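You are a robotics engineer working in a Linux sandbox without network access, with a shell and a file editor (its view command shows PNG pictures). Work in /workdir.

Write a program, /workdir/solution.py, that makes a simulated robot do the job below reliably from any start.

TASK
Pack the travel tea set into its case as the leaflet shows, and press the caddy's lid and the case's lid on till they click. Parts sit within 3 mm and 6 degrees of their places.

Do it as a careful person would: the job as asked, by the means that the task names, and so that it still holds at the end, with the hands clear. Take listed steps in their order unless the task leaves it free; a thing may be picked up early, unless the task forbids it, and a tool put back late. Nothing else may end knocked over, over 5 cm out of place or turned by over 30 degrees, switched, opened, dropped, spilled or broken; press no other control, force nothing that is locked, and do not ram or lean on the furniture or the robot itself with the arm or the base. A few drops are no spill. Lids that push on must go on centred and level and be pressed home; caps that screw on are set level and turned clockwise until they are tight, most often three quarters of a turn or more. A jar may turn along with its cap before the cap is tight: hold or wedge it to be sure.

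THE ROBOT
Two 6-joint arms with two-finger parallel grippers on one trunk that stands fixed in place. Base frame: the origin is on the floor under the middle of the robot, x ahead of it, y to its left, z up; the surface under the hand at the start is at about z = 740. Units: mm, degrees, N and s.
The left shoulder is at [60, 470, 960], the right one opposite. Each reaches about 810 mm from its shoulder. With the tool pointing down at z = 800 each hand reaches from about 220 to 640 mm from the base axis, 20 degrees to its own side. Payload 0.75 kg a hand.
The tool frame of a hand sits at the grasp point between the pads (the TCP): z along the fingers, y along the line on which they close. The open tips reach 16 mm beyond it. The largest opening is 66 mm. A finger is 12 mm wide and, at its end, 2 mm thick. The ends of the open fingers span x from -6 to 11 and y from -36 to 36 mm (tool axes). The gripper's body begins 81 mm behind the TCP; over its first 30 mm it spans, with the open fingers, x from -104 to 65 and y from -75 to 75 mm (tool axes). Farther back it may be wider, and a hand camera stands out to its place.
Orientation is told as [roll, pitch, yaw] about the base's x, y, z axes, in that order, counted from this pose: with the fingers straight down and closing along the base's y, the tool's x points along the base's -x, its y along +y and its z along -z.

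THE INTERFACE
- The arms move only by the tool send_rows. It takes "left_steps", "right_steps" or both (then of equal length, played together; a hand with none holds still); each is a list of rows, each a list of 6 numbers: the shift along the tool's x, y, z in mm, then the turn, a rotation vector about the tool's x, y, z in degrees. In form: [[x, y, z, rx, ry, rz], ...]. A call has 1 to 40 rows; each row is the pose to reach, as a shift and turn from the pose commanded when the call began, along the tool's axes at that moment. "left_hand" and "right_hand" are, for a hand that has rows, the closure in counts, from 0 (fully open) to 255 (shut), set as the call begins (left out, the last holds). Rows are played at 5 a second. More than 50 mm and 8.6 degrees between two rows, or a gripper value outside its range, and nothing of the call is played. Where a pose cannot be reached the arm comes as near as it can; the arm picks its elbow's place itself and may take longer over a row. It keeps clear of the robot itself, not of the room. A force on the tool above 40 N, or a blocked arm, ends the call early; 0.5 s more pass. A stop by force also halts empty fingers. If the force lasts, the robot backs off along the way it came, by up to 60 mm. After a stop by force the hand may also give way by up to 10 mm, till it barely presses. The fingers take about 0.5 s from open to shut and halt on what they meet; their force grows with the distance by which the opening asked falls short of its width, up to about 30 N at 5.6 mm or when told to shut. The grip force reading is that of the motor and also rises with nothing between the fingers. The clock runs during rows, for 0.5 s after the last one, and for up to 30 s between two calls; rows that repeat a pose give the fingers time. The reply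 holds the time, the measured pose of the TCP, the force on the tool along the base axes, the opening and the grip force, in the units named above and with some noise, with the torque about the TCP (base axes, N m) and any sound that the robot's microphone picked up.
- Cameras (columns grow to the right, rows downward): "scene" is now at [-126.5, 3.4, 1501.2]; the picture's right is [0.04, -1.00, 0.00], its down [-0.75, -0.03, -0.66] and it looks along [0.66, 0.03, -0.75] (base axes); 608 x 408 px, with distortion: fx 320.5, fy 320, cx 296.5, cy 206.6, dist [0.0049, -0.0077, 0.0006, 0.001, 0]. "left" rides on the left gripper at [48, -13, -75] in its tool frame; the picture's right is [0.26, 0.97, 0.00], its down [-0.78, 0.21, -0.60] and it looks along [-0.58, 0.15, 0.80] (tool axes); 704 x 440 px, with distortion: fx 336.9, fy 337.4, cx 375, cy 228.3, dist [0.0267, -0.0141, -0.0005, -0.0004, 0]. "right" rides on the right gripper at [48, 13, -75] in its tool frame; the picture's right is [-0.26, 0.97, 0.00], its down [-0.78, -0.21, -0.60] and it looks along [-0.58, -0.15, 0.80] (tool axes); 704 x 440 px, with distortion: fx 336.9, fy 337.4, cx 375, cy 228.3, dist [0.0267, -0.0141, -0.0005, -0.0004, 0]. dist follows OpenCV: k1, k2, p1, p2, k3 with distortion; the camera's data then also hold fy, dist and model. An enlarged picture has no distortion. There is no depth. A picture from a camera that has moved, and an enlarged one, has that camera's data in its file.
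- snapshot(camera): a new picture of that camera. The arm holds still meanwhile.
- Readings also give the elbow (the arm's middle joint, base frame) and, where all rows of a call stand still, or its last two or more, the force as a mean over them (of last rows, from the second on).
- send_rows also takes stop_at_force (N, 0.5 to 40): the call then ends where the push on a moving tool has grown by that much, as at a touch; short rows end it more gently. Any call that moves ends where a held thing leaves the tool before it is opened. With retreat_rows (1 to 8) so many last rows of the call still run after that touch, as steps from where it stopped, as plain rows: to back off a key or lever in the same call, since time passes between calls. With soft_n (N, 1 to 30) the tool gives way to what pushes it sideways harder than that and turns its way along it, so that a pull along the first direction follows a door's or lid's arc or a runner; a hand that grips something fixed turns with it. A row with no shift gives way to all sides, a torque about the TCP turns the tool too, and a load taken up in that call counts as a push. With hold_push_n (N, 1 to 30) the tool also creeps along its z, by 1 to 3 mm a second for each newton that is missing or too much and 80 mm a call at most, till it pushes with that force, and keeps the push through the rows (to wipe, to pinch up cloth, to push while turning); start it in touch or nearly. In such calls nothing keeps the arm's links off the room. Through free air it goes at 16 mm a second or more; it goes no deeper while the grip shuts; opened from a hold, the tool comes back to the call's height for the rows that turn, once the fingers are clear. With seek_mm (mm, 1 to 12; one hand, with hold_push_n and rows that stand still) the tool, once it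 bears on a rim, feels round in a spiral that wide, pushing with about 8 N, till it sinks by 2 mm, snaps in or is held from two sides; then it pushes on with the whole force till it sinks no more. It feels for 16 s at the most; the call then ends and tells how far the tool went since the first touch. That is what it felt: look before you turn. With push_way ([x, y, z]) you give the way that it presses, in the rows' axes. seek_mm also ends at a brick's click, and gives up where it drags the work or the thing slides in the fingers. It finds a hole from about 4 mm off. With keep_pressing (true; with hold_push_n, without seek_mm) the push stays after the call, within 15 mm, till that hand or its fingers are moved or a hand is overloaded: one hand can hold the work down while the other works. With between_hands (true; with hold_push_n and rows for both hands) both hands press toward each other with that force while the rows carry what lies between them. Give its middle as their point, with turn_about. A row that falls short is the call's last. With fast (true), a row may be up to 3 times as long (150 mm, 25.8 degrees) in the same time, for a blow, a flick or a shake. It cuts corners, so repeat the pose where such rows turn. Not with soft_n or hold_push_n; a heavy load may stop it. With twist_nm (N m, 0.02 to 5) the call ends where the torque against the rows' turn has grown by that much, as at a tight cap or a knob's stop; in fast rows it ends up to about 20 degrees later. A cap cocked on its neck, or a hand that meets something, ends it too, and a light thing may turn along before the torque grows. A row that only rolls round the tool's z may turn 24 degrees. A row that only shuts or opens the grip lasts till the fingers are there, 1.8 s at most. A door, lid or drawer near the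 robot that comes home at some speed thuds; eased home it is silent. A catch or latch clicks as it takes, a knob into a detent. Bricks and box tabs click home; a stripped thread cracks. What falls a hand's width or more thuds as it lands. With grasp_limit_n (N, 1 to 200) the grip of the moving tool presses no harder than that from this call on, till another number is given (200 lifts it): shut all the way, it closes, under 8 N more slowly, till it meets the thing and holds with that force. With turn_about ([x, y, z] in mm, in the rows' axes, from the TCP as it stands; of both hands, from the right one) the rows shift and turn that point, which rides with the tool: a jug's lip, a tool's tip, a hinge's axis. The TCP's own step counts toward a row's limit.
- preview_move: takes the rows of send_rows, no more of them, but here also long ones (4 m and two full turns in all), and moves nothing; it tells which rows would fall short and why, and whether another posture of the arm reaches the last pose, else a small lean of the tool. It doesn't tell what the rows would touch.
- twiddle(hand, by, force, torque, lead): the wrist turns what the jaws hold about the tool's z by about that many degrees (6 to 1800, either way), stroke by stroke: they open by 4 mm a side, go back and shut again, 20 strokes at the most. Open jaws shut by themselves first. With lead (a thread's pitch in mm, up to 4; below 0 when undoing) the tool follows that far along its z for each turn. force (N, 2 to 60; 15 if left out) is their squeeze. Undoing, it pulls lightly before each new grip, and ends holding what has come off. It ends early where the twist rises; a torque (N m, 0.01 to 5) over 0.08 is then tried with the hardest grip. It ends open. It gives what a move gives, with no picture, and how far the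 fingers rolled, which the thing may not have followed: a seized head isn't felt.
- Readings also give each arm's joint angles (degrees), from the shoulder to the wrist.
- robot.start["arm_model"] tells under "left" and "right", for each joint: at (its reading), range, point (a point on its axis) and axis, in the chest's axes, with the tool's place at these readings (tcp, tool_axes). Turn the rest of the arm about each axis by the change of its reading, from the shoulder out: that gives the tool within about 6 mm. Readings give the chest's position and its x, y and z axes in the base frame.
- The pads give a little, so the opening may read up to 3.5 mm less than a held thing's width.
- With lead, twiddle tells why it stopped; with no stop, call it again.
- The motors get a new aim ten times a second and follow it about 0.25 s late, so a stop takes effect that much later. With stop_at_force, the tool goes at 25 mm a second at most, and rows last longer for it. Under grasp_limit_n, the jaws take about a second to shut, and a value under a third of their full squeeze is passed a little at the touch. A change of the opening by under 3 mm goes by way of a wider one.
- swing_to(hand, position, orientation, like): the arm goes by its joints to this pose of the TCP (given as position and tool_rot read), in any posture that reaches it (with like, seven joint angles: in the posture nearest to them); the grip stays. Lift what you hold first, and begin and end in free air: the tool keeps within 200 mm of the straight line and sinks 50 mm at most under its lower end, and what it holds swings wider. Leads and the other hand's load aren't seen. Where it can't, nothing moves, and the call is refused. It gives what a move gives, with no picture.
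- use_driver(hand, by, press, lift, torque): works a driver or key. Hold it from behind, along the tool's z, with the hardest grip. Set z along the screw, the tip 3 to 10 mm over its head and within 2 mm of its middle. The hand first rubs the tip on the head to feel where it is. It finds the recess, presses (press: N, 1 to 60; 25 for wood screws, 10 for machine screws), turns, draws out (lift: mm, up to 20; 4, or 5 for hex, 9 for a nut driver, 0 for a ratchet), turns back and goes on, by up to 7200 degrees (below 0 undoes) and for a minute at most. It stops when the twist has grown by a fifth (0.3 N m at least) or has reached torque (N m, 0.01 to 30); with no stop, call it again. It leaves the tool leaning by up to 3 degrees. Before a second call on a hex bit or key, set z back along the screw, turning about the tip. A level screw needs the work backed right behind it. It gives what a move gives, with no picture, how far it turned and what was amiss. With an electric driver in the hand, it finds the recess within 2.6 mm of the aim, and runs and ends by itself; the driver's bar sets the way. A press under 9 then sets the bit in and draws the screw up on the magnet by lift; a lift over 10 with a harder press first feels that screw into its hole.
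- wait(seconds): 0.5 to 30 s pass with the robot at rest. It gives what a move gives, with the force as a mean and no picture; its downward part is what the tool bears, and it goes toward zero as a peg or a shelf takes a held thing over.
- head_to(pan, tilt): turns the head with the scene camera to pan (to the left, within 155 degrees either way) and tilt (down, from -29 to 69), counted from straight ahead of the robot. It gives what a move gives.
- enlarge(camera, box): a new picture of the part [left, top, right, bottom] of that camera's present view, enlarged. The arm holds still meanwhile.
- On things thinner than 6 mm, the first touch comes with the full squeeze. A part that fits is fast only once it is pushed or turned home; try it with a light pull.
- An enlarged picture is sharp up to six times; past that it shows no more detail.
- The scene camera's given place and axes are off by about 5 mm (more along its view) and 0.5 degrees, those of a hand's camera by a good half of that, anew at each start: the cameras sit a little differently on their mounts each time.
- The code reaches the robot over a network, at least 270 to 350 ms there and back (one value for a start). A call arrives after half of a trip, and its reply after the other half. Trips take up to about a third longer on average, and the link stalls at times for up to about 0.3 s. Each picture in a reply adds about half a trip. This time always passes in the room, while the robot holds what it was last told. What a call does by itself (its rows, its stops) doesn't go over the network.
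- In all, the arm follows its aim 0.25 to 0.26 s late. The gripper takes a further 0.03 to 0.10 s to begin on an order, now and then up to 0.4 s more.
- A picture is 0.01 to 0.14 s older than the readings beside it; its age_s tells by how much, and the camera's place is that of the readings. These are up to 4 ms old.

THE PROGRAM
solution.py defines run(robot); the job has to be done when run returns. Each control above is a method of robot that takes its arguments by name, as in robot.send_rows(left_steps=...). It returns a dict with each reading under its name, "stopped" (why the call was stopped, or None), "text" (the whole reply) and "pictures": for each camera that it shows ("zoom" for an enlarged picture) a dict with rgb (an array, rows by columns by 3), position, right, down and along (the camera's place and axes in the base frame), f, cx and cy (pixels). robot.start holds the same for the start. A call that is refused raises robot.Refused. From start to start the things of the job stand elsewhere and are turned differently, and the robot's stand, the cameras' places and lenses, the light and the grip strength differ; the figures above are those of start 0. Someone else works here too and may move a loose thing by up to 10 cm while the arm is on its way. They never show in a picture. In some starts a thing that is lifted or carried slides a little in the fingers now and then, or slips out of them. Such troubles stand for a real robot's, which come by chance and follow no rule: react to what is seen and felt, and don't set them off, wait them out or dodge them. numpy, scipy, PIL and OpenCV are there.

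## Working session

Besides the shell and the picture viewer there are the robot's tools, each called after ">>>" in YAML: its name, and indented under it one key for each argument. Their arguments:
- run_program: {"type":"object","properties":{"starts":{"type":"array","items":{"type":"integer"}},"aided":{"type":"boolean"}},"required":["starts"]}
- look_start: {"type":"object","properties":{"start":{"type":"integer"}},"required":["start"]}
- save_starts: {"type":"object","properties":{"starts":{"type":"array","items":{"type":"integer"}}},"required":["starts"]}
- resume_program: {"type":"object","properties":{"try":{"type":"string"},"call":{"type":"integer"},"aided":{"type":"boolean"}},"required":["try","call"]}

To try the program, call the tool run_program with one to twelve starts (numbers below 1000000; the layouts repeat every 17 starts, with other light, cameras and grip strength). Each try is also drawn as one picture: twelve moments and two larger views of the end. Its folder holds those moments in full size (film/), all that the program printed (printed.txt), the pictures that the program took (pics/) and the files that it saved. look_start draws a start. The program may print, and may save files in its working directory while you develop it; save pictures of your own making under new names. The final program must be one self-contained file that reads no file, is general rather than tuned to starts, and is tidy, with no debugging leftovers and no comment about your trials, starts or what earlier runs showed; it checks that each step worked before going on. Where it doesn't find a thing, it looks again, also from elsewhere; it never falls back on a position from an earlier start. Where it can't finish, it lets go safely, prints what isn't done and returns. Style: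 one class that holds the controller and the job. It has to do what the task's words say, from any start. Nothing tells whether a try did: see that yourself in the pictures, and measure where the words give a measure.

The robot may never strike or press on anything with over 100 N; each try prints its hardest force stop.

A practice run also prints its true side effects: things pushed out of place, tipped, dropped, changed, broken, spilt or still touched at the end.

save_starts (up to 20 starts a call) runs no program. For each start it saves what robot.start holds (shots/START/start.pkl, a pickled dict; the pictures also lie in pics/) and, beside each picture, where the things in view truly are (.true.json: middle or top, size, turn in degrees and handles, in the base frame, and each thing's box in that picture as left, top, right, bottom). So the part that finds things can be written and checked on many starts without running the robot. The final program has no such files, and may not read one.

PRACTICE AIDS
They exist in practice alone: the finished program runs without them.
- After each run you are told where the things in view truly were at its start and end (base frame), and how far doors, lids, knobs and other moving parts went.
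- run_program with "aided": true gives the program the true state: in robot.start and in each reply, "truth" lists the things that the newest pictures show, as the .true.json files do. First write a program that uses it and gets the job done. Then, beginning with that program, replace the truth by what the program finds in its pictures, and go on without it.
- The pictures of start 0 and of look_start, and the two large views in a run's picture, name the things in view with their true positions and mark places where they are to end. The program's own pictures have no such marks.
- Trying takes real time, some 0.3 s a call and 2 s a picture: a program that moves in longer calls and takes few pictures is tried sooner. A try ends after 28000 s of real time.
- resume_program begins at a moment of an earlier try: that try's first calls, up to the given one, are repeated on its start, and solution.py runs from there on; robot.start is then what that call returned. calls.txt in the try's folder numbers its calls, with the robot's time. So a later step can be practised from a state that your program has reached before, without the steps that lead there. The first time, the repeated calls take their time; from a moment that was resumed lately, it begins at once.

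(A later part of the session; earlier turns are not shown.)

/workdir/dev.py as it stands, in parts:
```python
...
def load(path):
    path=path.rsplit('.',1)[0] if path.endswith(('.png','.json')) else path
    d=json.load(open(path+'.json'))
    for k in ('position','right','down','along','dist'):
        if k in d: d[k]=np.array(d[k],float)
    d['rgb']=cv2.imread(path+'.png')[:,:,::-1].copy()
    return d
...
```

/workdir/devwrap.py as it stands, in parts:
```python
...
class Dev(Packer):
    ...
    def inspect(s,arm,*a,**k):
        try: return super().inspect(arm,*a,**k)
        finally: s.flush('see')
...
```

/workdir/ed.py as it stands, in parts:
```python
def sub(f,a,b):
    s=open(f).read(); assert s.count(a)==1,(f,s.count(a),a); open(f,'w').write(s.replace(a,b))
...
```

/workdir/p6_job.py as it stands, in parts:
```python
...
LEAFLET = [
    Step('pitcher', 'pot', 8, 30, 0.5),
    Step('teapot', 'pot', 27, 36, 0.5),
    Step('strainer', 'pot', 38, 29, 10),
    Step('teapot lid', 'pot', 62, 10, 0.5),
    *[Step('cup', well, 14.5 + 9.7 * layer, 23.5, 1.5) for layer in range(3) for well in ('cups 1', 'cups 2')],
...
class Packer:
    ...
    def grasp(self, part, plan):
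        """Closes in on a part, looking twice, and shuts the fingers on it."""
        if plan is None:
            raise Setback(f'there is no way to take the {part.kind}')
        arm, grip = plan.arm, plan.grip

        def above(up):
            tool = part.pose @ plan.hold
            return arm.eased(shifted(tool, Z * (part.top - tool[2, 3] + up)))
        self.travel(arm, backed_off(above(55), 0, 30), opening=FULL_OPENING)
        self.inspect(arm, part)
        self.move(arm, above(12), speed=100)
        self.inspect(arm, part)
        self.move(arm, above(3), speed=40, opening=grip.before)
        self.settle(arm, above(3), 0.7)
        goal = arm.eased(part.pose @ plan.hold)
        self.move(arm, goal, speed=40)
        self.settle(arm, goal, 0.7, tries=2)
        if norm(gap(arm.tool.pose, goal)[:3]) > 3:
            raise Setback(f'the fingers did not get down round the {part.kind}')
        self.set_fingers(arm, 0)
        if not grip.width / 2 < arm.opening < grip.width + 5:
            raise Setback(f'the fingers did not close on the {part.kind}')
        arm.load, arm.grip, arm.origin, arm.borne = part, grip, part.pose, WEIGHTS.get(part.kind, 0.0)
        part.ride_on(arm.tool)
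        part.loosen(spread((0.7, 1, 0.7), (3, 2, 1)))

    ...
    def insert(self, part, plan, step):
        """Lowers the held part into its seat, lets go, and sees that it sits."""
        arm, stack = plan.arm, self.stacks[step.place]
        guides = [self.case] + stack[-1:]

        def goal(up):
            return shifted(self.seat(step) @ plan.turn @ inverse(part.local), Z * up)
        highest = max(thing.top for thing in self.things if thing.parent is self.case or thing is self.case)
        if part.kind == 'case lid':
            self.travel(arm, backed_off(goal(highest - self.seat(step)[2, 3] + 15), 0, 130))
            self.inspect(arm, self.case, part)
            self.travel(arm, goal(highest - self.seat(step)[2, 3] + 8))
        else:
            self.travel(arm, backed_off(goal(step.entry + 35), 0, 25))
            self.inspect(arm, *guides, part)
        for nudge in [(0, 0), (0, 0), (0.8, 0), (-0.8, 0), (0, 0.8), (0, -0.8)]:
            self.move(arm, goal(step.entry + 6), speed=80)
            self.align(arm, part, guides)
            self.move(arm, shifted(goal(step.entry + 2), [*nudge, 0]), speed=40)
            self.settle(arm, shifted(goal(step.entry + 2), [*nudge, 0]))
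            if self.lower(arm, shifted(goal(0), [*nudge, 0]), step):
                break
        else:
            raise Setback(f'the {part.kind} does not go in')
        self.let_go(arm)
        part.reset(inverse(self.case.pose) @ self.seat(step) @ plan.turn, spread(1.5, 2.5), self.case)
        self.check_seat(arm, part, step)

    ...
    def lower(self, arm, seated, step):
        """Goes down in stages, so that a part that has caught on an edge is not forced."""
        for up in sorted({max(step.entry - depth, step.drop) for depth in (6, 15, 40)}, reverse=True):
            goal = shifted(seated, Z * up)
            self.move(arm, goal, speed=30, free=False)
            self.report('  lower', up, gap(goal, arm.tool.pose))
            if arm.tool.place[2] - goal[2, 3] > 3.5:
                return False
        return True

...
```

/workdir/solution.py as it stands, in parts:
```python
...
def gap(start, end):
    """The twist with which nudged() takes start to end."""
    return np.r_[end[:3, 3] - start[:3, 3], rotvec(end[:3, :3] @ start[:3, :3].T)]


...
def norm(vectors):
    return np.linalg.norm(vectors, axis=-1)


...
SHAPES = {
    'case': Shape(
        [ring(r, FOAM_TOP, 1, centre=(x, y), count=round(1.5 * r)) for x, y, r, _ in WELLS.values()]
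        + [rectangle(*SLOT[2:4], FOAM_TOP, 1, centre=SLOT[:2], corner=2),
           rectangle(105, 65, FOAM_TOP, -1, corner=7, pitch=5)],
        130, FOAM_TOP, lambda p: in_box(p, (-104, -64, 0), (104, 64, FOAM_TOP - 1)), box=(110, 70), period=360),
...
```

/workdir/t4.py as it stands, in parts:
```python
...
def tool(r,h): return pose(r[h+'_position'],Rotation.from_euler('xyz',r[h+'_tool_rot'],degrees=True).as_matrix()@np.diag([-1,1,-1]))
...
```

```bash
cd /workdir && sed -n 330,620p p6_job.py; cat devwrap.py build.sh ed.py
```

```text
    def press_home(self, step):
        """Presses a lid with the shut fingers, harder and harder, till it clicks."""
        lid = self.stacks[step.place][-1]
        top = pose(apply(lid.pose, Z * lid.shape.height), DOWN)
        arm, tool = min(((arm, top @ upright(0, 0, 0, yaw)) for arm in self.arms for yaw in range(0, 360, 90)),
                        key=lambda choice: self.hold_cost(*choice, 0, [lid], skew=30))
        self.travel(arm, backed_off(tool, 50, 25), opening=FULL_OPENING)
        self.inspect(arm, lid)
        tool = arm.eased(pose(apply(lid.pose, Z * lid.shape.height), tool[:3, :3]))
        self.move(arm, shifted(tool, Z * 4), speed=60, opening=0)
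        self.settle(arm, shifted(tool, Z * 4), 0.7)
        self.move(arm, shifted(tool, -Z), speed=20, free=False)
        joints, clicks = arm.joints_for(shifted(arm.tool.pose, -Z * 2)), self.clicks
        ways = np.sign(joints - arm.joints) * [0, 1, 1, 0, 0, 0]
        for force in (8, 14, 19, 23, 27):
            reply = self.send(arm, [arm.order_for(joints, ways, Z * (force - less)) for less in (3, 1, 0, 0)])
            self.report('  press', force, gap(tool, arm.tool.pose), reply[arm.side + '_wrist_force'])
            if self.clicks > clicks:
                break
        self.move(arm, shifted(tool, Z * 20), backed_off(tool, 50, 25), speed=60, free=False)
        if self.clicks == clicks:
            raise Setback(f'the {lid.kind} did not click')

    def clear_hands(self):
        """Puts back what a hand holds, and parks both."""
        for arm in self.arms:
            if arm.load is self.case:
                self.let_go(arm)
            elif arm.load:
                self.set_down(arm, arm.origin)
            self.park(arm)

    # ------------------------------------------------------------ planning

    def plan(self, part, seat=None, ignore=()):
        """The least awkward way to take a part and, if a seat is given, to put it there."""
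        turns = [upright(0, 0, 0, yaw) for yaw in range(0, 360, part.shape.period or 15)]
        below = [thing for thing in self.things if seat is not None and thing.distance(seat[:3, 3]) < 0]
        best = None
        for lean, arm, grip in product(range(0, 51, 5), self.arms, GRIPS[part.kind]):
            cost = lean ** 2 / 10
            if best and cost > best.cost:
                break
            stance = grip.spot @ pose(rotation=rot(-Y * lean) @ DOWN) @ pose(Z * grip.depth)

            def easiest(where, opening, but):
                costs = [self.hold_cost(arm, where @ turn @ stance, opening, but, SKEWS.get(part.kind, 0)) for turn in turns]
                return min(costs), turns[np.argmin(costs)]
            taking, take = easiest(part.pose, grip.before, [part, *ignore])
            putting, put = (0, take) if seat is None or taking == np.inf else easiest(seat, grip.after, [part] + below)
            if cost + taking + putting < (best.cost if best else np.inf):
                best = Plan(cost + taking + putting, arm, grip, lean, take @ stance, put @ inverse(take))
        return best

    def hold_cost(self, arm, wanted, opening, but, skew=0):
        """How awkward it is to have the tool here, leaning by up to skew more; infinite where it cannot be."""
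        tool = arm.eased(wanted) if skew else wanted
        extra = norm(gap(wanted, tool)[3:])
        if extra > skew or not arm.reaches(tool):
            return np.inf
        points = apply(tool, hand_points(opening))
        rooms = np.array([thing.room(points) for thing in self.things if thing not in but and norm(thing.place - tool[:3, 3]) < 330])
        if np.any(rooms < 0):
            return np.inf
        beyond = np.max(points[:, 0] - 0.35 * (points[:, 2] - TABLE) - np.interp(points[:, 1], *self.back)) + 10
        roll = arm.solve(arm.flange_for(tool))[5]
        return (np.sum(np.maximum(14 - rooms, 0) ** 2) + max(beyond, 0) * 5 + (roll / 40) ** 2 + extra ** 2
                + max(arm.stretch(tool) - 580, 0) / 4)

    def free_spots(self, part, arm, keep_clear):
        """Places on the table for a part, best first. The case's lid keeps its turn; the scoop points at the shoulder."""
        grid = level_grid(TABLE, self.MAP_PITCH)
        free = np.pad(self.bare, 1)
        rooms = [cv2.distanceTransform(free, cv2.DIST_L2, 5)[1:-1, 1:-1] * self.MAP_PITCH]
        rooms += [thing.distance(grid) for thing in self.things if thing is not part]
        if len(keep_clear):
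            rooms.append(KDTree(keep_clear[:, :2]).query(grid[..., :2])[0])
        offsets = grid[:55, :55] - grid[27, 27]
        footprint = part.distance(part.place + offsets) < 0 if part.kind in WEIGHTS else norm(offsets) < part.shape.radius
        room = cv2.erode(np.min(rooms, axis=0), footprint.astype(np.uint8))
        stretch = norm(grid[..., :2] - arm.shoulder[:2])
        cost = np.maximum(40 - room, 0) ** 2 / 5 + np.maximum(np.abs(stretch - 480) - 65, 0) + norm(grid - part.place) / 10
        cost[(room < 18) | (np.abs(stretch - 420) > 160)] = np.inf
        while cost.min() < np.inf:
            spot = grid.reshape(-1, 3)[cost.argmin()]
            cost[norm(grid - spot) < 70] = np.inf
            yield upright(*spot, yaw_of(part.pose) if part.kind in WEIGHTS else np.arctan2(*(spot - arm.shoulder)[1::-1]) / RAD)

    # ------------------------------------------------------------ seeing

    def survey(self):
        """Finds anew all that stands on the table; what the head does not see, the hands look for."""
        standing = [thing for thing in self.things if thing.parent is None]
        for thing in standing:
            thing.lost = True
        view = Overview(self.panorama(), self.head.pose)
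        self.identify(view, self.head)
        self.chart(view)
        for arm, lookout in product(self.arms, self.LOOKOUTS):
            if any(thing.lost for thing in standing):
                self.look_out(arm, lookout)

    def chart(self, view):
        """Maps where there is table with nothing on it but things of the set, and how far back that goes."""
        grid = level_grid(TABLE, self.MAP_PITCH)
        rays = (self.head.place - grid) / (self.head.place[2] - TABLE)
        bare = view.bare(grid)
        for thing, share in product(self.things, (0, 0.5, 1)):
            if not thing.lost:
                bare |= thing.distance(grid + rays * share * (thing.top - TABLE)) < 12
        self.bare = cv2.medianBlur(bare.astype(np.uint8), 5)
        behind = (self.bare == 0) & (grid[..., 0] > 560) & (self.bare[len(grid) // 2] > 0)
        self.back = grid[0, :, 1], np.where(behind, grid[..., 0], WORK_AREA[1, 0]).min(axis=0)

    def panorama(self):
        """The work area as the head sees it, pieced together from enlarged pictures."""
        whole = Picture(self.robot.snapshot(camera='scene')['pictures']['scene'])
        if not self.head.local[:3, 3].any():
            self.head.local = whole.camera
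        corners = whole.pixels(apply(inverse(whole.camera), list(product(*WORK_AREA.T, (TABLE, TABLE + 60)))))
        low, high = np.maximum(corners.min(axis=0), 0), np.minimum(corners.max(axis=0), whole.size - 1)
        size = (high - low) / [3, 2] + 4
        boxes = [np.r_[corner, corner + size].round().tolist() for corner in product(
            np.linspace(low[0], high[0] - size[0], 3), np.linspace(low[1], high[1] - size[1], 2))]
        return stitched([self.robot.enlarge(camera='scene', box=box)['pictures']['zoom'] for box in boxes])

    def look_out(self, arm, lookout):
        self.travel(arm, pose(np.multiply(lookout, [1, arm.sign, 1]), DOWN), opening=FULL_OPENING)
        self.identify(Overview(self.look(arm), arm.camera.pose), arm.camera)

    def identify(self, view, camera):
        """Pairs what a view shows with the things on the table; only lost ones may have gone far."""
        waiting = [thing for thing in self.things if thing.parent is None]
        taken = []
        sightings = [sighting for kind, count in Counter(thing.kind for thing in waiting).items()
                     for sighting in view.sightings(kind, count)]
        for merit, kind, where, seen in sorted(sightings, key=lambda sighting: (sighting.kind != 'case', -sighting.merit)):
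            thing = min((thing for thing in waiting if thing.kind == kind), key=lambda thing: norm(thing.place - where[:3, 3]), default=None)
            if merit < 0.35 or thing is None or any(shape.distance(apply(inverse(other), where[:3, 3])) < 15 for shape, other in taken):
                continue
            where = where @ thing.shape.twin(inverse(where) @ thing.pose)
            expected, slopes = thing.seen_from(camera)
            off = gap(expected, view.back @ where)
            if off @ np.linalg.solve(self.belief.doubt(slopes) + spread(2, 3), off) > 16:
                if not thing.lost:
                    continue
                thing.reset(where, doubt_on_table(40, 20))
            seen = seen @ thing.shape.twin(inverse(seen) @ expected)
            if self.measure(view.picture, camera, thing, start=seen):
                thing.lost = False
                waiting.remove(thing)
                taken.append((thing.shape, where))

    def look(self, arm):
        picture = Picture(self.robot.snapshot(camera=arm.side)['pictures'][arm.side])
        arm.joints = arm.solve(picture.camera @ inverse(arm.told_mount))
        return picture

    def inspect(self, arm, *things, glimpse=()):
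        """Measures things with a hand's camera; those to glimpse need not show."""
        picture = self.look(arm)
        for thing in (*glimpse, *things):
            if thing.parent is None:
                thing.loosen(doubt_on_table(0.7, 0.4))
            elif thing.parent is not self.case:
                thing.loosen(spread(0.7, 1.5))
            if not self.measure(picture, arm.camera, thing) and thing in things:
                raise Setback(f'the {thing.kind} is not where it was')

    def measure(self, picture, camera, thing, start=None):
        back = inverse(camera.pose)
        picture.screens = [(other.shape, back @ other.pose) for other in self.things if other is not thing and not other.lost]
        picture.screens += [(fingers(arm.opening), back @ arm.tool.pose) for arm in self.arms]
        return self.match(picture, camera, thing, thing.shape, 0.35, start)

    def match(self, picture, camera, frame, shape, least=0.0, start=None):
        """Fits a shape where the frame is believed to be, and learns from it if it scores well enough."""
        expected, slopes = frame.seen_from(camera)
        doubt = self.belief.doubt(slopes) + spread(0.4, 0.4)
        fit = picture.fit(shape, expected, doubt, None if start is None else (start, spread(1.5, 1)))
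        self.last_fit = fit
        if fit is None or fit.score < least:
            return False
        pull = (fit.information + np.linalg.inv(doubt)) @ gap(expected, fit.frame)
        softened = np.linalg.inv(np.eye(6) + fit.information @ spread(0.15, 0.25))
        self.belief.learn(slopes, softened @ fit.information, softened @ pull)
        return True

    # ------------------------------------------------------------ moving

    def other(self, arm):
        return self.arms[arm is self.arms[0]]

    def park(self, arm):
        spot = self.PARKING * [1, arm.sign, 1]
        if norm(arm.tool.place - spot) > 60:
            self.travel(arm, pose(spot, DOWN))
            self.swing(arm, spot)

    def travel(self, arm, goal, opening=None):
        """Goes up, over all that stands in the way, and down to the goal; the other arm makes room."""
        if goal[2, 3] < self.PARKING[2] - 1 and not self.other(arm).load:
            self.park(self.other(arm))
        start, points = arm.tool.pose, hand_points(max(arm.opening, opening or 0))
        if arm.load:
            points = np.vstack([points, apply(arm.load.local, arm.load.shape.outline)])
        height = min(start[2, 3], goal[2, 3])
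        for step in map(arm.eased, [start] + arm.between(start, goal, int(norm(gap(start, goal)[:2]) / 20) + 1)):
            spots = apply(step, points)
            for thing in self.things:
                over = thing.distance(spots) < 15
                if thing is not arm.load and over.any():
                    height = max(height, step[2, 3] + thing.top + 15 - spots[over, 2].min())
        corners = [shifted(end, Z * (height - end[2, 3])) for end in (start, goal) if height > end[2, 3] + 1]
        if opening is not None and abs(opening - arm.opening) > 1 and height > start[2, 3] + 1:
            self.move(arm, corners.pop(0), free=False)
        self.move(arm, *corners, goal, opening=opening)

    def move(self, arm, *goals, speed=190, opening=None, free=True):
        """Takes the tool through these poses in straight lines. A move in free air tells the friction."""
        path = [arm.tool.pose]
        for goal in goals:
            path += arm.between(path[-1], goal, int(norm(gap(path[-1], goal)[:3]) / speed * 5) + 1)
        joints = np.array([arm.joints] + [arm.joints_for(arm.eased(step)) for step in path[1:]])
        steps = np.diff(joints, axis=0)
        ways = np.sign(steps) * (np.abs(steps) > [0.03, 0.06, 0.08, 0.08, 0.1, 0.15])
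        orders = [arm.order_for(*row, -Z * arm.borne) for row in zip(joints[1:], ways)]
        orders += [orders[-1], arm.order_for(joints[-1], 0.3 * ways[-1], -Z * arm.borne)]
        self.send(arm, paced(arm.commanded, orders), opening)
        if free:
            miss = joints[-1] - arm.joints
            if np.abs(miss).max() > 4:
                raise Setback(f'the {arm.side} arm did not get where it was sent')
            arm.lead += np.clip(miss, -0.6, 0.6) * np.array([ways[-1] < 0, ways[-1] > 0]) * (0.5 if norm(steps[-1]) < 3 else 0.2)

    def settle(self, arm, goal, within=0.4, tries=5):
        for _ in range(tries):
            miss = gap(arm.tool.pose, arm.eased(goal))
            if norm(miss[:2]) < within and abs(miss[2]) < 2 * within and norm(miss[3:]) < 2 * within:
                break
            self.move(arm, goal, speed=40)

    def set_fingers(self, arm, opening):
        self.send(arm, [arm.commanded] * 2, opening)

    def swing(self, arm, position):
        self.call('swing_to', hand=arm.side, position=list(position), orientation=[0, 0, 0])
        arm.commanded = pose(position, DOWN)

    def send(self, arm, orders, opening=None):
        """Plays commanded poses, and sets the opening of the fingers as they begin."""
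        grip = {} if opening is None else {arm.side + '_hand': round(255 * (1 - opening / FULL_OPENING))}
        while orders:
            steps = [inverse(arm.commanded) @ order for order in orders[:40]]
            steps = list(takewhile(lambda step: norm(rotvec(step)) < 170, steps))
            reply = self.call('send_rows', **{arm.side + '_steps': [np.r_[step[:3, 3], rotvec(step)].tolist() for step in steps]}, **grip)
            arm.commanded, orders = orders[len(steps) - 1], orders[len(steps):]
            if reply['stopped']:
                arm.commanded = arm.reading(reply)
            if arm.load and arm.opening < arm.grip.width / 2:
                part, arm.load, arm.borne = arm.load, None, 0.0
                part.reset(upright(*part.place[:2], TABLE, yaw_of(part.pose)), doubt_on_table(40, 20))
                raise Setback(f'the {part.kind} slipped out of the fingers')
            if reply['stopped']:
                raise Setback(reply['stopped'])
        return reply

    def call(self, control, **arguments):
        reply = getattr(self.robot, control)(**arguments)
        for arm in self.arms:
            before = arm.joints
            arm.note(reply)
            arm.tool.loosen(spread(0.2, 0.06) * min(norm(arm.joints - before) / 40, 1))
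        self.clicks += any(sound in str(reply.get('heard')) for sound in ('snap', 'click'))
        return reply


def run(robot):
    Packer(robot).run()


# ---- development wrapper
import pickle, traceback
NAMES={'fitted travel case':'case','glass pitcher':'pitcher','travel teapot':'teapot','china strainer':'strainer','travel teapot lid':'teapot lid','travel cup':'cup','pocket caddy':'caddy','clay persimmon':'persimmon','bamboo leaf scoop':'scoop','pocket caddy lid':'caddy lid','travel case lid':'case lid'}
np.set_printoptions(suppress=True,linewidth=200,precision=1)
class Proxy:
    def __init__(s,robot): s.r=robot; s.start=robot.start; s.Refused=robot.Refused; s.n=0; s.t=0; s.truth=robot.start.get('truth',[]); s.owner=None
    def __getattr__(s,name):
        def f(**k):
            s.n+=1; r=getattr(s.r,name)(**k); s.t=r.get('time',s.t); s.last=r
            if r.get('pictures'): s.truth=r.get('truth',[])
            if r.get('heard'): s.owner.report('  HEARD',r['heard'])
            if r.get('stopped'): s.owner.report('  STOPPED',r['stopped'])
            return r
        return f
class Dev(Packer):
    def __init__(s,robot):
        p=Proxy(robot); p.owner=s; s.f=open('log.txt','w'); s.log=[]; s.notes=[]; super().__init__(p)
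    def report(s,*a):
        print(f'[{s.robot.n} {s.robot.t:.0f}s]',*a,file=s.f,flush=True)
        if not a[0].startswith((' ','packed')): print(f'[{s.robot.n}]',*a)
    def err(s,thing):
        mid=apply(thing.pose,Z*thing.shape.height/2); c=[t for t in s.robot.truth if NAMES.get(t['name'])==thing.kind]
        if not c: return ''
        t=min(c,key=lambda t:norm(mid-t['centre'])); return f"{mid-t['centre']} t{tilt_of(thing.pose):.0f}/{t['tilt']}".replace('  ',' ')
    def measure(s,picture,camera,thing,*a,**k):
        before=thing.pose; cam=camera.pose; ok=super().measure(picture,camera,thing,*a,**k); f=s.last_fit
        s.log.append(dict(n=s.robot.n,kind=thing.kind,before=before,cam=cam,fit=f and f.frame,score=f and f.score,screens=[(t.kind,t.pose) for t in s.things if t is not thing and not t.lost]))
        s.notes.append(f"{thing.kind} {f.score:.2f}/{f.seen} {s.err(thing)}" if f else f'{thing.kind} none'); return ok
    def flush(s,tag): s.report('   ',tag,' | '.join(s.notes)); s.notes=[]
    def inspect(s,arm,*a,**k):
        try: return super().inspect(arm,*a,**k)
        finally: s.flush('see')
    def identify(s,view,camera):
        super().identify(view,camera); n=len(s.notes); s.notes=s.notes[:2]; s.flush(f'identify {n} lost {[t.kind for t in s.things if t.lost]}')
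    def grasp(s,part,plan):
        if plan: s.report('  grasp',part.kind,part.place[:2].round(),plan.arm.side,'lean',plan.lean,'cost',round(plan.cost))
        super().grasp(part,plan); s.report('   width',plan.arm.opening)
    def pack(s,step):
        if step.kind=='case lid' and s.robot.truth:
            for a in s.arms: s.park(a)
            s.robot.snapshot(camera='scene'); c=[t for t in s.robot.truth if NAMES.get(t['name'])=='case'][0]; B=inverse(upright(*c['centre'][:2],740,c['yaw']))
            for t in s.robot.truth:
                k=NAMES.get(t['name'])
                if k and 'case' not in k:
                    p=apply(B,t['centre'])-Z*SHAPES[k].height/2; off=min((p-[*PLACES[x.place],x.foot] for x in LEAFLET if x.kind==k),key=norm); s.report('  TRUE',k,off,'tilt',t['tilt'])
        super().pack(step)
def run(robot):
    d=Dev(robot)
    try: d.run()
    except Exception: traceback.print_exc(file=d.f); raise
    finally: d.report('  end'); pickle.dump(d.log,open('log.pkl','wb'))
cd /workdir; cat p[0-9]_*.py > solution.py; if [ "$1" = dev ]; then cat devwrap.py $2 >> solution.py; fi; python3 -m py_compile solution.py && wc -l solution.py
def sub(f,a,b):
    s=open(f).read(); assert s.count(a)==1,(f,s.count(a),a); open(f,'w').write(s.replace(a,b))
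def between(f,a,b,new):
    s=open(f).read(); i=s.index(a); j=s.index(b,i); open(f,'w').write(s[:i]+new+s[j:])
```

```bash
cd /workdir && ls runs/ | tail -8 && ls runs/017_start18 && cut -c1-170 runs/017_start18/log.txt | tail -60
```

```text
016_start29
016_start30
016_start31
016_start32
016_start33
017_start17
017_start18
017_start25
calls.txt
film
film.png
log.pkl
log.txt
pics
printed.txt
solution.py
[165 278s]     see strainer 0.55/70 [-0.7 -3.4 -0.2] t0/0
[167 282s]     see case 0.60/61 [ 2.1 -2.3 0.6] t0/0 | teapot 0.60/25 [ 1.9 -2. -0.3] t0/0 | strainer 0.60/70 [ 1.1 -2.9 0.9] t0/0
[169 284s]     see case 0.66/93 [ 1.4 -2.5 0.6] t0/0 | teapot 0.56/77 [ 1.6 -2.2 -0.4] t0/0 | strainer 0.59/70 [ 1.2 -2.6 0.2] t0/0
[172 290s]   lower 23 [-0.2 -1.1 -2.4 -0.3  0.1 -0. ]
[173 292s]   lower 14 [-0.7 -1.8  0.5 -0.3  0.1 -0. ]
[174 293s]   lower 10 [ 0.7  0.3  2.1  0.1 -0.2  0. ]
[178 298s]     see case 0.79/283 [ 2.1 -2.5 0.6] t0/0 | strainer 0.66/144 [ 2.3 -2.9 0.5] t0/0
[178 298s]   seated [ -0.1   0.3   0.1   0.2   0.4 -60. ] 0.16013010945687142
[178 298s] packed: strainer
[178 298s]   grasp teapot lid [570. 415.] left lean 5 cost 4
[182 307s]     see teapot lid 0.68/96 [ 5.4 -2.3 0.4] t0/0
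[184 309s]     see teapot lid 0.66/96 [ 5.3 -2.3 0.5] t0/0
[189 317s]    width 16.5
[191 319s]     see teapot lid 0.57/73 [ 5.3 -2.5 0.5] t3/0
[193 324s]     see case 0.86/115 [ 2.1 -2.4 0.3] t0/0 | strainer none
[193 324s] setback: the strainer is not where it was
[195 329s]     see teapot lid 0.58/73 [ 5.6 -2.9 0.6] t0/2
[201 339s]     see teapot lid 0.69/96 [ 5.4 -2.6 0.5] t0/0
[210 344s]     identify 13 lost [] case 0.81/332 [ 1.4 -3.  0.4] t0/0 | scoop 0.79/166 [ 6.3 -1.4 0.7] t0/0
[210 344s]   grasp teapot lid [572. 415.] left lean 5 cost 4
[212 354s]     see teapot lid 0.69/96 [ 5.9 -2.5 0.7] t0/0
[214 357s]     see teapot lid 0.67/96 [ 5.9 -2.7 0.7] t0/0
[217 362s]    width 16.3
[219 364s]     see teapot lid 0.59/73 [ 5.5 -2.7 0.6] t2/0
[221 369s]     see case 0.86/114 [ 1.1 -3.5 0.4] t0/0 | strainer none
[221 369s] setback: the strainer is not where it was
[223 374s]     see teapot lid 0.60/73 [ 5.6 -3.3 0.6] t0/2
[229 384s]     see teapot lid 0.69/96 [ 6. -2.7 0.7] t0/0
[238 388s]     identify 13 lost [] case 0.81/332 [ 0.8 -3.5 0.5] t0/0 | scoop 0.79/167 [ 6.3 -1.1 0.7] t0/0
[238 388s]   grasp teapot lid [573. 415.] left lean 5 cost 4
[240 399s]     see teapot lid 0.69/96 [ 5.9 -2.7 0.7] t0/0
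[242 401s]     see teapot lid 0.67/96 [ 6. -2.8 0.8] t0/0
[248 411s]    width 16.1
[250 413s]     see teapot lid 0.57/74 [ 4.9 -3.4 0.4] t2/0
[252 418s]     see case 0.86/116 [ 0.8 -3.6 0.5] t0/0 | strainer none
[252 418s] setback: the strainer is not where it was
[254 423s]     see teapot lid 0.59/74 [ 5.3 -2.9 0.7] t0/2
[260 432s]     see teapot lid 0.69/96 [ 5.4 -2.5 0.8] t0/0
[269 437s]     identify 13 lost [] case 0.81/332 [ 0.6 -3.8 0.7] t0/0 | scoop 0.79/167 [ 6.4 -1.1 0.8] t0/0
[269 437s]   grasp teapot lid [573. 416.] left lean 5 cost 4
[271 448s]     see teapot lid 0.69/96 [ 5.6 -2.6 0.8] t0/0
[273 450s]     see teapot lid 0.67/96 [ 5.4 -2.7 0.9] t0/0
[276 456s]    width 16.3
[278 458s]     see teapot lid 0.59/73 [ 5.7 -3.6 0.3] t3/0
[280 463s]     see case 0.86/115 [ 0.4 -4.  0.7] t0/0 | strainer none
[280 463s] setback: the strainer is not where it was
[282 468s]     see teapot lid 0.60/73 [ 5.8 -2.8 0.2] t0/2
[288 476s]     see teapot lid 0.69/96 [ 5.8 -2.7 0.8] t0/0
[297 481s]     identify 13 lost [] case 0.81/332 [ 0.4 -4.  0.8] t0/0 | scoop 0.79/167 [ 6.5 -1.  0.8] t0/0
[297 481s]   grasp teapot lid [574. 416.] left lean 5 cost 4
[299 491s]     see teapot lid 0.69/96 [ 6.1 -2.7 0.9] t0/0
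[301 493s]     see teapot lid 0.67/96 [ 5.8 -2.9 0.9] t0/0
[308 504s]    width 16.3
[310 506s]     see teapot lid 0.57/73 [ 5.3 -3.2 0.1] t3/0
[312 511s]     see case 0.86/119 [ 0.3 -4.  0.9] t0/0 | strainer none
[312 511s] setback: the strainer is not where it was
[312 511s] giving up (the strainer is not where it was); not done: teapot lid, cup, cup, cup, cup, cup, cup, caddy, caddy lid, scoop, persimmon, case lid
[314 516s]     see teapot lid 0.57/74 [ 5.3 -2.6 -0.2] t0/3
[320 525s]     see teapot lid 0.69/96 [ 5.3 -3.1 0.9] t0/0
[322 530s]   end
```

View /workdir/start0/pics/000_scene.png

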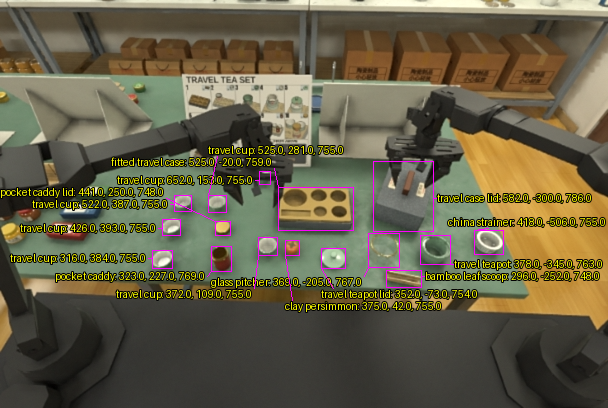

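```bash
cd /workdir && for s in 17 18 25; do echo == $s; grep -E "lower|grasp|setback|seated|STOP|HEARD" runs/017_start$s/log.txt | cut -c1-120 | head -42; done; head -c 1500 runs/017_start18/calls.txt
```

```text
== 17
[20 43s]   grasp teapot lid [352. -73.] right lean 0 cost 0
[39 77s]   grasp cup [373. 109.] left lean 0 cost 0
[63 114s]   grasp persimmon [378.  41.] left lean 0 cost 0
[82 140s]   grasp case [527. -22.] right lean 5 cost 7
[94 162s] setback: the fingers did not get down round the case
[103 168s]   grasp case [527. -21.] right lean 5 cost 7
[119 202s]   grasp pitcher [ 370. -206.] right lean 5 cost 9
[133 224s]   STOPPED stopped in row 8 (right hand): the held thing left the tool; the commanded pose is now the measured
[133 224s] setback: the pitcher slipped out of the fingers
[142 229s]   grasp pitcher [ 309. -152.] right lean 5 cost 9
[144 240s] setback: the pitcher is not where it was
[153 245s]   grasp pitcher [ 387. -155.] right lean 5 cost 9
[175 286s]   lower 24 [ 0.5  2.3  4.3  0.8 -0.4  0.2]
[182 295s]   lower 24 [ 0.6  1.1  1.7  0.2 -0.1  0.1]
[183 297s]   lower 15 [-0.6 -1.1 -4.8 -0.   0.2  0.1]
[184 299s]   lower 0.5 [ 0.  -0.9  0.9  0.1  0.   0.3]
[188 304s]   seated [ 0.5 -0.9 -0.6 -0.2  0.5 90. ] 0.6203066651685428
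[188 304s]   grasp teapot [ 377. -346.] right lean 5 cost 9
[207 334s]   lower 30 [ 0.5  1.7  4.7  0.3 -0.1  0.1]
[216 347s]   lower 30 [ 0.1 -1.1 -1.1 -0.2  0.  -0. ]
[217 349s]   lower 21 [-0.  -1.1 -0.9 -0.3 -0.  -0.1]
[218 351s]   lower 0.5 [-0.5 -0.4 -0.6 -0.2  0.1 -0.3]
[222 356s]   seated [ -1.7  -0.6  -0.6   0.5  -0.7 180. ] 0.3380137668737149
[222 356s]   grasp strainer [ 417. -507.] right lean 10 cost 13
[245 395s]   lower 23 [-0.1 -1.6 -5.  -0.3 -0.  -0.2]
[246 397s]   lower 14 [-0.2  0.6  0.2 -0.1  0.   0.2]
[247 398s]   lower 10 [ 0.9  0.4  2.4 -0.  -0.2 -0.3]
[251 403s]   seated [  -0.1    0.2   -0.2   -0.8    1.3 -180. ] 0.6022013422293125
[251 403s]   grasp teapot lid [ 477. -410.] right lean 15 cost 23
[263 424s] setback: the strainer is not where it was
[280 442s]   grasp teapot lid [ 476. -410.] right lean 15 cost 23
[294 471s] setback: the strainer is not where it was
[311 489s]   grasp teapot lid [ 476. -409.] right lean 15 cost 23
[326 519s] setback: the strainer is not where it was
[328 524s] setback: the teapot lid is not where it was
[345 539s]   grasp teapot lid [ 476. -409.] right lean 15 cost 23
[357 564s] setback: the strainer is not where it was
== 18
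[20 43s]   grasp pitcher [364. -55.] right lean 0 cost 0
[40 80s]   grasp scoop [382. 168.] left lean 5 cost 3
[63 118s]   grasp teapot lid [399.  45.] left lean 0 cost 0
[85 153s]   grasp case [568.  91.] left lean 0 cost 4
[101 182s]   grasp pitcher [ 460. -340.] right lean 0 cost 0
[120 214s]   lower 24 [ 0.6  0.6 -1.4 -0.   0.   0.1]
[121 215s]   lower 15 [ 0.  -0.3  0.3  0.1 -0.1  0.1]
[122 217s]   lower 0.5 [-0.2 -0.3  0.6  0.1 -0.1  0.2]
[126 222s]   seated [  1.7  -1.6  -1.2   0.6  -2.3 -90. ] 2.390192603073991
[126 222s]   grasp teapot [ 378. -204.] right lean 0 cost 0
[148 254s]   lower 30 [-0.1  0.3 -0.1 -0.   0.   0.1]
[149 256s]   lower 21 [ 0.8  0.7  0.1  0.1 -0.1  0.1]
[150 258s]   lower 0.5 [-0.3 -0.5  0.1 -0.1  0.1  0.2]
[154 263s]   seated [  0.5  -0.2  -0.7   0.7   0.4 -75. ] 0.5809253360940426
[154 263s]   grasp strainer [ 351. -329.] right lean 0 cost 0
[172 290s]   lower 23 [-0.2 -1.1 -2.4 -0.3  0.1 -0. ]
[173 292s]   lower 14 [-0.7 -1.8  0.5 -0.3  0.1 -0. ]
[174 293s]   lower 10 [ 0.7  0.3  2.1  0.1 -0.2  0. ]
[178 298s]   seated [ -0.1   0.3   0.1   0.2   0.4 -60. ] 0.16013010945687142
[178 298s]   grasp teapot lid [570. 415.] left lean 5 cost 4
[193 324s] setback: the strainer is not where it was
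[210 344s]   grasp teapot lid [572. 415.] left lean 5 cost 4
[221 369s] setback: the strainer is not where it was
[238 388s]   grasp teapot lid [573. 415.] left lean 5 cost 4
[252 418s] setback: the strainer is not where it was
[269 437s]   grasp teapot lid [573. 416.] left lean 5 cost 4
[280 463s] setback: the strainer is not where it was
[297 481s]   grasp teapot lid [574. 416.] left lean 5 cost 4
[312 511s] setback: the strainer is not where it was
== 25
[20 45s]   grasp teapot lid [274.  61.] left lean 0 cost 0
[42 86s]   grasp cup [277. -30.] right lean 0 cost 1
[62 121s]   grasp case [457.  82.] left lean 0 cost 0
[80 153s]   grasp pitcher [ 369. -156.] right lean 0 cost 0
[105 192s]   lower 24 [-0.1  0.8  2.3  0.1 -0.  -0. ]
[106 194s]   lower 15 [-1.2  1.   0.6  0.  -0.  -0.1]
[107 196s]   lower 0.5 [ 0.3  0.7 -0.5  0.1 -0.   0.1]
[111 201s]   seated [  0.7  -1.1  -0.5  -1.6  -0.1 -75. ] 1.4059561930793791
[111 201s]   grasp teapot [ 427. -357.] right lean 0 cost 0
[135 238s]   lower 30 [-0.7 -1.  -1.5 -0.2  0.2  0.2]
[136 240s]   lower 21 [-0.9 -1.7 -2.1 -0.2  0.1  0.3]
[137 242s]   lower 0.5 [-0.5 -1.4 -0.9 -0.3  0.2  0.2]
[141 247s]   seated [  0.3  -1.5  -0.8  -0.1   0.1 -45. ] 0.020000084287304917
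[141 247s]   grasp strainer [ 300. -278.] right lean 0 cost 0
[163 280s]   lower 23 [ 0.4 -0.3  0.4  0.  -0.1 -0.1]
[164 282s]   lower 14 [-0.6 -0.6  0.1 -0.2  0.  -0. ]
[165 283s]   lower 10 [-0.4  0.8  1.2  0.2  0.1 -0.2]
[169 289s]   seated [ -0.5   0.9  -0.1   0.1   0.2 -75. ] 0.16431535656012722
[169 289s]   grasp teapot lid [572. 323.] left lean 5 cost 5
[189 322s] setback: the strainer is not where it was
[206 341s]   grasp teapot lid [575. 323.] left lean 5 cost 4
[220 371s] setback: the strainer is not where it was
[237 390s]   grasp teapot lid [576. 322.] left lean 5 cost 4
[250 419s] setback: the strainer is not where it was
[267 438s]   grasp teapot lid [576. 322.] left lean 5 cost 4
[280 465s] setback: the strainer is not where it was
[297 484s]   grasp teapot lid [576. 323.] left lean 5 cost 4
[309 510s] setback: the strainer is not where it was
1 1.5 s swing_to
2 3.8 s swing_to
3 5.1 s head_to
4 5.5 s snapshot
5 6.0 s enlarge
6 6.5 s enlarge
7 6.9 s enlarge
8 7.4 s enlarge
9 7.8 s enlarge
10 8.2 s enlarge
11 16.4 s send_rows
12 16.7 s snapshot
13 23.8 s send_rows
14 24.1 s snapshot
15 32.1 s send_rows
16 33.1 s swing_to
17 35.6 s send_rows
18 35.9 s snapshot
19 43.1 s send_rows
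20 43.4 s snapshot
21 51.9 s send_rows
22 52.2 s snapshot
23 54.3 s send_rows
24 54.6 s snapshot
25 56.4 s send_rows
26 58.1 s send_rows
27 59.5 s send_rows
28 61.2 s send_rows
29 62.6 s send_rows
30 64.0 s send_rows
31 65.8 s send_rows
32 66.2 s snapshot
33 70.7 s send_rows
34 71.0 s snapshot
35 72.8 s send_rows
36 74.5 s send_rows
37 75.8 s send_rows
38 78.0 s send_rows
39 80.0 s send_rows
40 80.3 s snapshot
41 83.7 s send_rows
42 84.8 s swing_to
43 88.3 s send_rows
44 88.6 s snapshot
45 90.6 s send_rows
46 90.9 s snapshot
47 92.8 s send_rows
48 94.2 s send_rows
49 95.7 s send_rows
50 97.3 s send_rows
51 98.7 s send_rows
52 100.2 s send_rows
53 101.7 s send_rows
54 103.5 s send_rows
55 103.8 s snapshot
56 108.7 s send_rows
57 109.1 s snapshot
58 110.9 s send_rows
59 112.3 s send_rows
60 113.5 s send_rows
61 115.7 s send_rows
62 117.8 s send_rows
63 118.1 s snapshot
64 122.9 s send_rows
65 123.2 s snapshot
66 125.2 s send_rows
67 125.6 s snapshot
68 127.2 s send_rows
69 128.6 s send_rows
70 130.1 s send_rows
71 131.6 s send_rows
72 133.2 s send_rows
73 134.6 s send_rows
74 136.0 s send_rows
75 137.6 s send_rows
76 139.4 s send_rows
77 139.7 
```

```bash
cd /workdir && python3 - <<'E'
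from ed import *
f='p6_job.py'
sub(f,"""            self.inspect(arm, *guides, part)
        for nudge""","""            self.inspect(arm, self.case, part, glimpse=stack[-1:])
        for nudge""")
sub(f,"for depth in (6, 15, 40)}","for depth in (10, 40)}")
sub(f,"goal[2, 3] > 3.5:\n                return False","goal[2, 3] > 6:\n                return False")
sub(f,"if norm(gap(arm.tool.pose, goal)[:3]) > 3:","if norm(gap(arm.tool.pose, goal)[:3]) > 4:")
f='devwrap.py'
sub(f,"s.owner=None\n","s.owner=None; s.calls=[]\n")
sub(f,"            if r.get('pictures'): s.truth","            s.calls.append((s.n,name,k,{a:b for a,b in r.items() if a not in('pictures','text')},[(a.commanded,a.load and a.load.kind,a.lead.copy()) for a in s.owner.arms]))\n            if r.get('pictures'): s.truth")
sub(f,"pickle.dump(d.log,open('log.pkl','wb'))","pickle.dump(d.log,open('log.pkl','wb')); pickle.dump(d.robot.calls,open('calls.pkl','wb'))")
sub(f,"""    def pack(s,step):
""","""    skip=-1
    def persist(s,action,*a,**k):
        i=LEAFLET.index(a[0]) if a else -1
        if i<s.skip: return
        if action==s.pack:
            for t in s.things: t.shape=None
            pickle.dump((i,{k:v for k,v in s.__dict__.items() if k not in('robot','f','log','notes','last_fit')}),open(f'state_{i}_{s.robot.n}.pkl','wb'),protocol=4) if False else s.dump(i)
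            for t in s.things: t.shape=SHAPES[t.kind]
        return super().persist(action,*a,**k)
    def dump(s,i):
        class P(pickle.Pickler):
            def persistent_id(p,o): return o.__name__ if isinstance(o,type) and globals().get(o.__name__) is o and o.__name__ in('Belief','Frame','Thing','Arm','Grip') else None
        with open(f'state_{i}_{s.robot.n}.pkl','wb') as f: P(f,protocol=2).dump((i,s.robot.n,{k:v for k,v in s.__dict__.items() if k not in('robot','f','log','notes','last_fit')}))
    def restore(s,blob):
        import io,base64,zlib
        class U(pickle.Unpickler):
            def persistent_load(u,n): return globals()[n]
        s.skip,s.robot.n,d=U(io.BytesIO(zlib.decompress(base64.b64decode(blob)))).load(); k=s.skip; s.__dict__.update(d); s.skip=k
        for t in s.things: t.shape=SHAPES[t.kind]
    def pack(s,step):
""")
sub(f,"""            pickle.dump((i,{k:v for k,v in s.__dict__.items() if k not in('robot','f','log','notes','last_fit')}),open(f'state_{i}_{s.robot.n}.pkl','wb'),protocol=4) if False else s.dump(i)""","            s.dump(i)")
sub(f,"    d=Dev(robot)\n","    if 'STATE' in globals(): robot.start.setdefault('pictures',{}); robot.start['pictures']={**{k:START_PIC for k in('left','right')},**robot.start['pictures']}\n    d=Dev(robot)\n    if 'STATE' in globals(): d.restore(STATE)\n")
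open(f,'a').write("START_PIC=dict(rgb=np.zeros((8,8,3),np.uint8),f=1,cx=0,cy=0,right=X,down=Y,along=Z,position=Z)\n")
open('res.py','w').write('''import sys,glob,base64,zlib,os
# python3 res.py TRYDIR STEP [extra.py]: builds a dev solution that resumes at that step; prints the call to resume from
f=sorted(glob.glob(f'runs/{sys.argv[1]}/state_{sys.argv[2]}_*.pkl'))[0]
open('state.tmp','w').write((open(sys.argv[3]).read() if len(sys.argv)>3 else '')+'\\nSTATE=%r\\n'%base64.b64encode(zlib.compress(open(f,'rb').read())))
os.system('bash build.sh dev state.tmp'); print('resume',sys.argv[1],'call',f.split('_')[-1][:-4])
''')
E
bash build.sh dev; cat fake.py | head -50
cat > /tmp/tp.py <<'E'
import sys,pickle,os; sys.path.insert(0,'/workdir'); os.chdir('/tmp')
import solution as S, base64, zlib
class R:
    start=pickle.load(open('/workdir/shots/0/start.pkl','rb')); Refused=RuntimeError
d=S.Dev(R())
for t in d.things: t.shape=None
d.dump(3)
d2=S.Dev(R()); d2.restore(base64.b64encode(zlib.compress(open('state_3_0.pkl','rb').read()))); print(d2.skip,d2.things[0].belief is d2.belief)
E
python3 /tmp/tp.py
```

```text
1485 solution.py
# crude offline stand-in, to catch programming errors
import sys,pickle,json,glob,numpy as np,time
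exec(open('/workdir/solution.py').read())
class Fake:
    class Refused(Exception): pass
    def __init__(s,k):
        s.start=pickle.load(open(f'/workdir/shots/{k}/start.pkl','rb')); tr=json.load(open(glob.glob(f'/workdir/shots/{k}/pics/*scene.true.json')[0])); s.start['truth']=[v for v in tr.values() if isinstance(v,list)][0]
        B=Belief(); s.a={h:Arm(B,h,s.start) for h in('left','right')}; s.T={h:s.a[h].reading(s.start) for h in s.a}; s.w={h:66 for h in s.a}; s.t=0
    def reply(s):
        r=dict(time=s.t,stopped=None,text='')
        for h in s.a:
            r[h+'_position']=s.T[h][:3,3]; r[h+'_tool_rot']=Rotation.from_matrix(s.T[h][:3,:3]@DOWN).as_euler('xyz',degrees=True); r[h+'_joint angles']=np.insert(s.a[h].solve(s.T[h]),2,0); r[h+'_gripper_width']=s.w[h]; r[h+'_wrist_force']=r[h+'_ft_torque']=[0,0,0]
        return r
    def swing_to(s,hand,position,orientation): s.T[hand]=pose(position,Rotation.from_euler('xyz',orientation,degrees=True).as_matrix()@DOWN); return s.reply()
    def send_rows(s,**k):
        for h in s.a:
            if h+'_steps' in k:
                R=np.array(k[h+'_steps']); assert len(R)<=40; P=[pose()]+[pose(r[:3],rot(r[3:])) for r in R]
                for a,b in zip(P,P[1:]): assert norm(gap(a,b)[:3])<50 and norm(gap(a,b)[3:])<8.6
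                s.T[h]=s.T[h]@P[-1]; s.t+=len(R)*.2+.9
                if h+'_hand' in k: s.w[h]=66*(1-k[h+'_hand']/255)
        return s.reply()
    def snapshot(s,camera):
        p=dict(s.start['pictures'][camera]); C=s.T[camera]@s.a[camera].told_mount; p.update(position=C[:3,3],right=C[:3,0],down=C[:3,1],along=C[:3,2],rgb=p['rgb']*0)
        return dict(pictures={camera:p},truth=s.start['truth'])
t=time.time(); run(Fake(int(sys.argv[1]))); print(time.time()-t)
3 True
```

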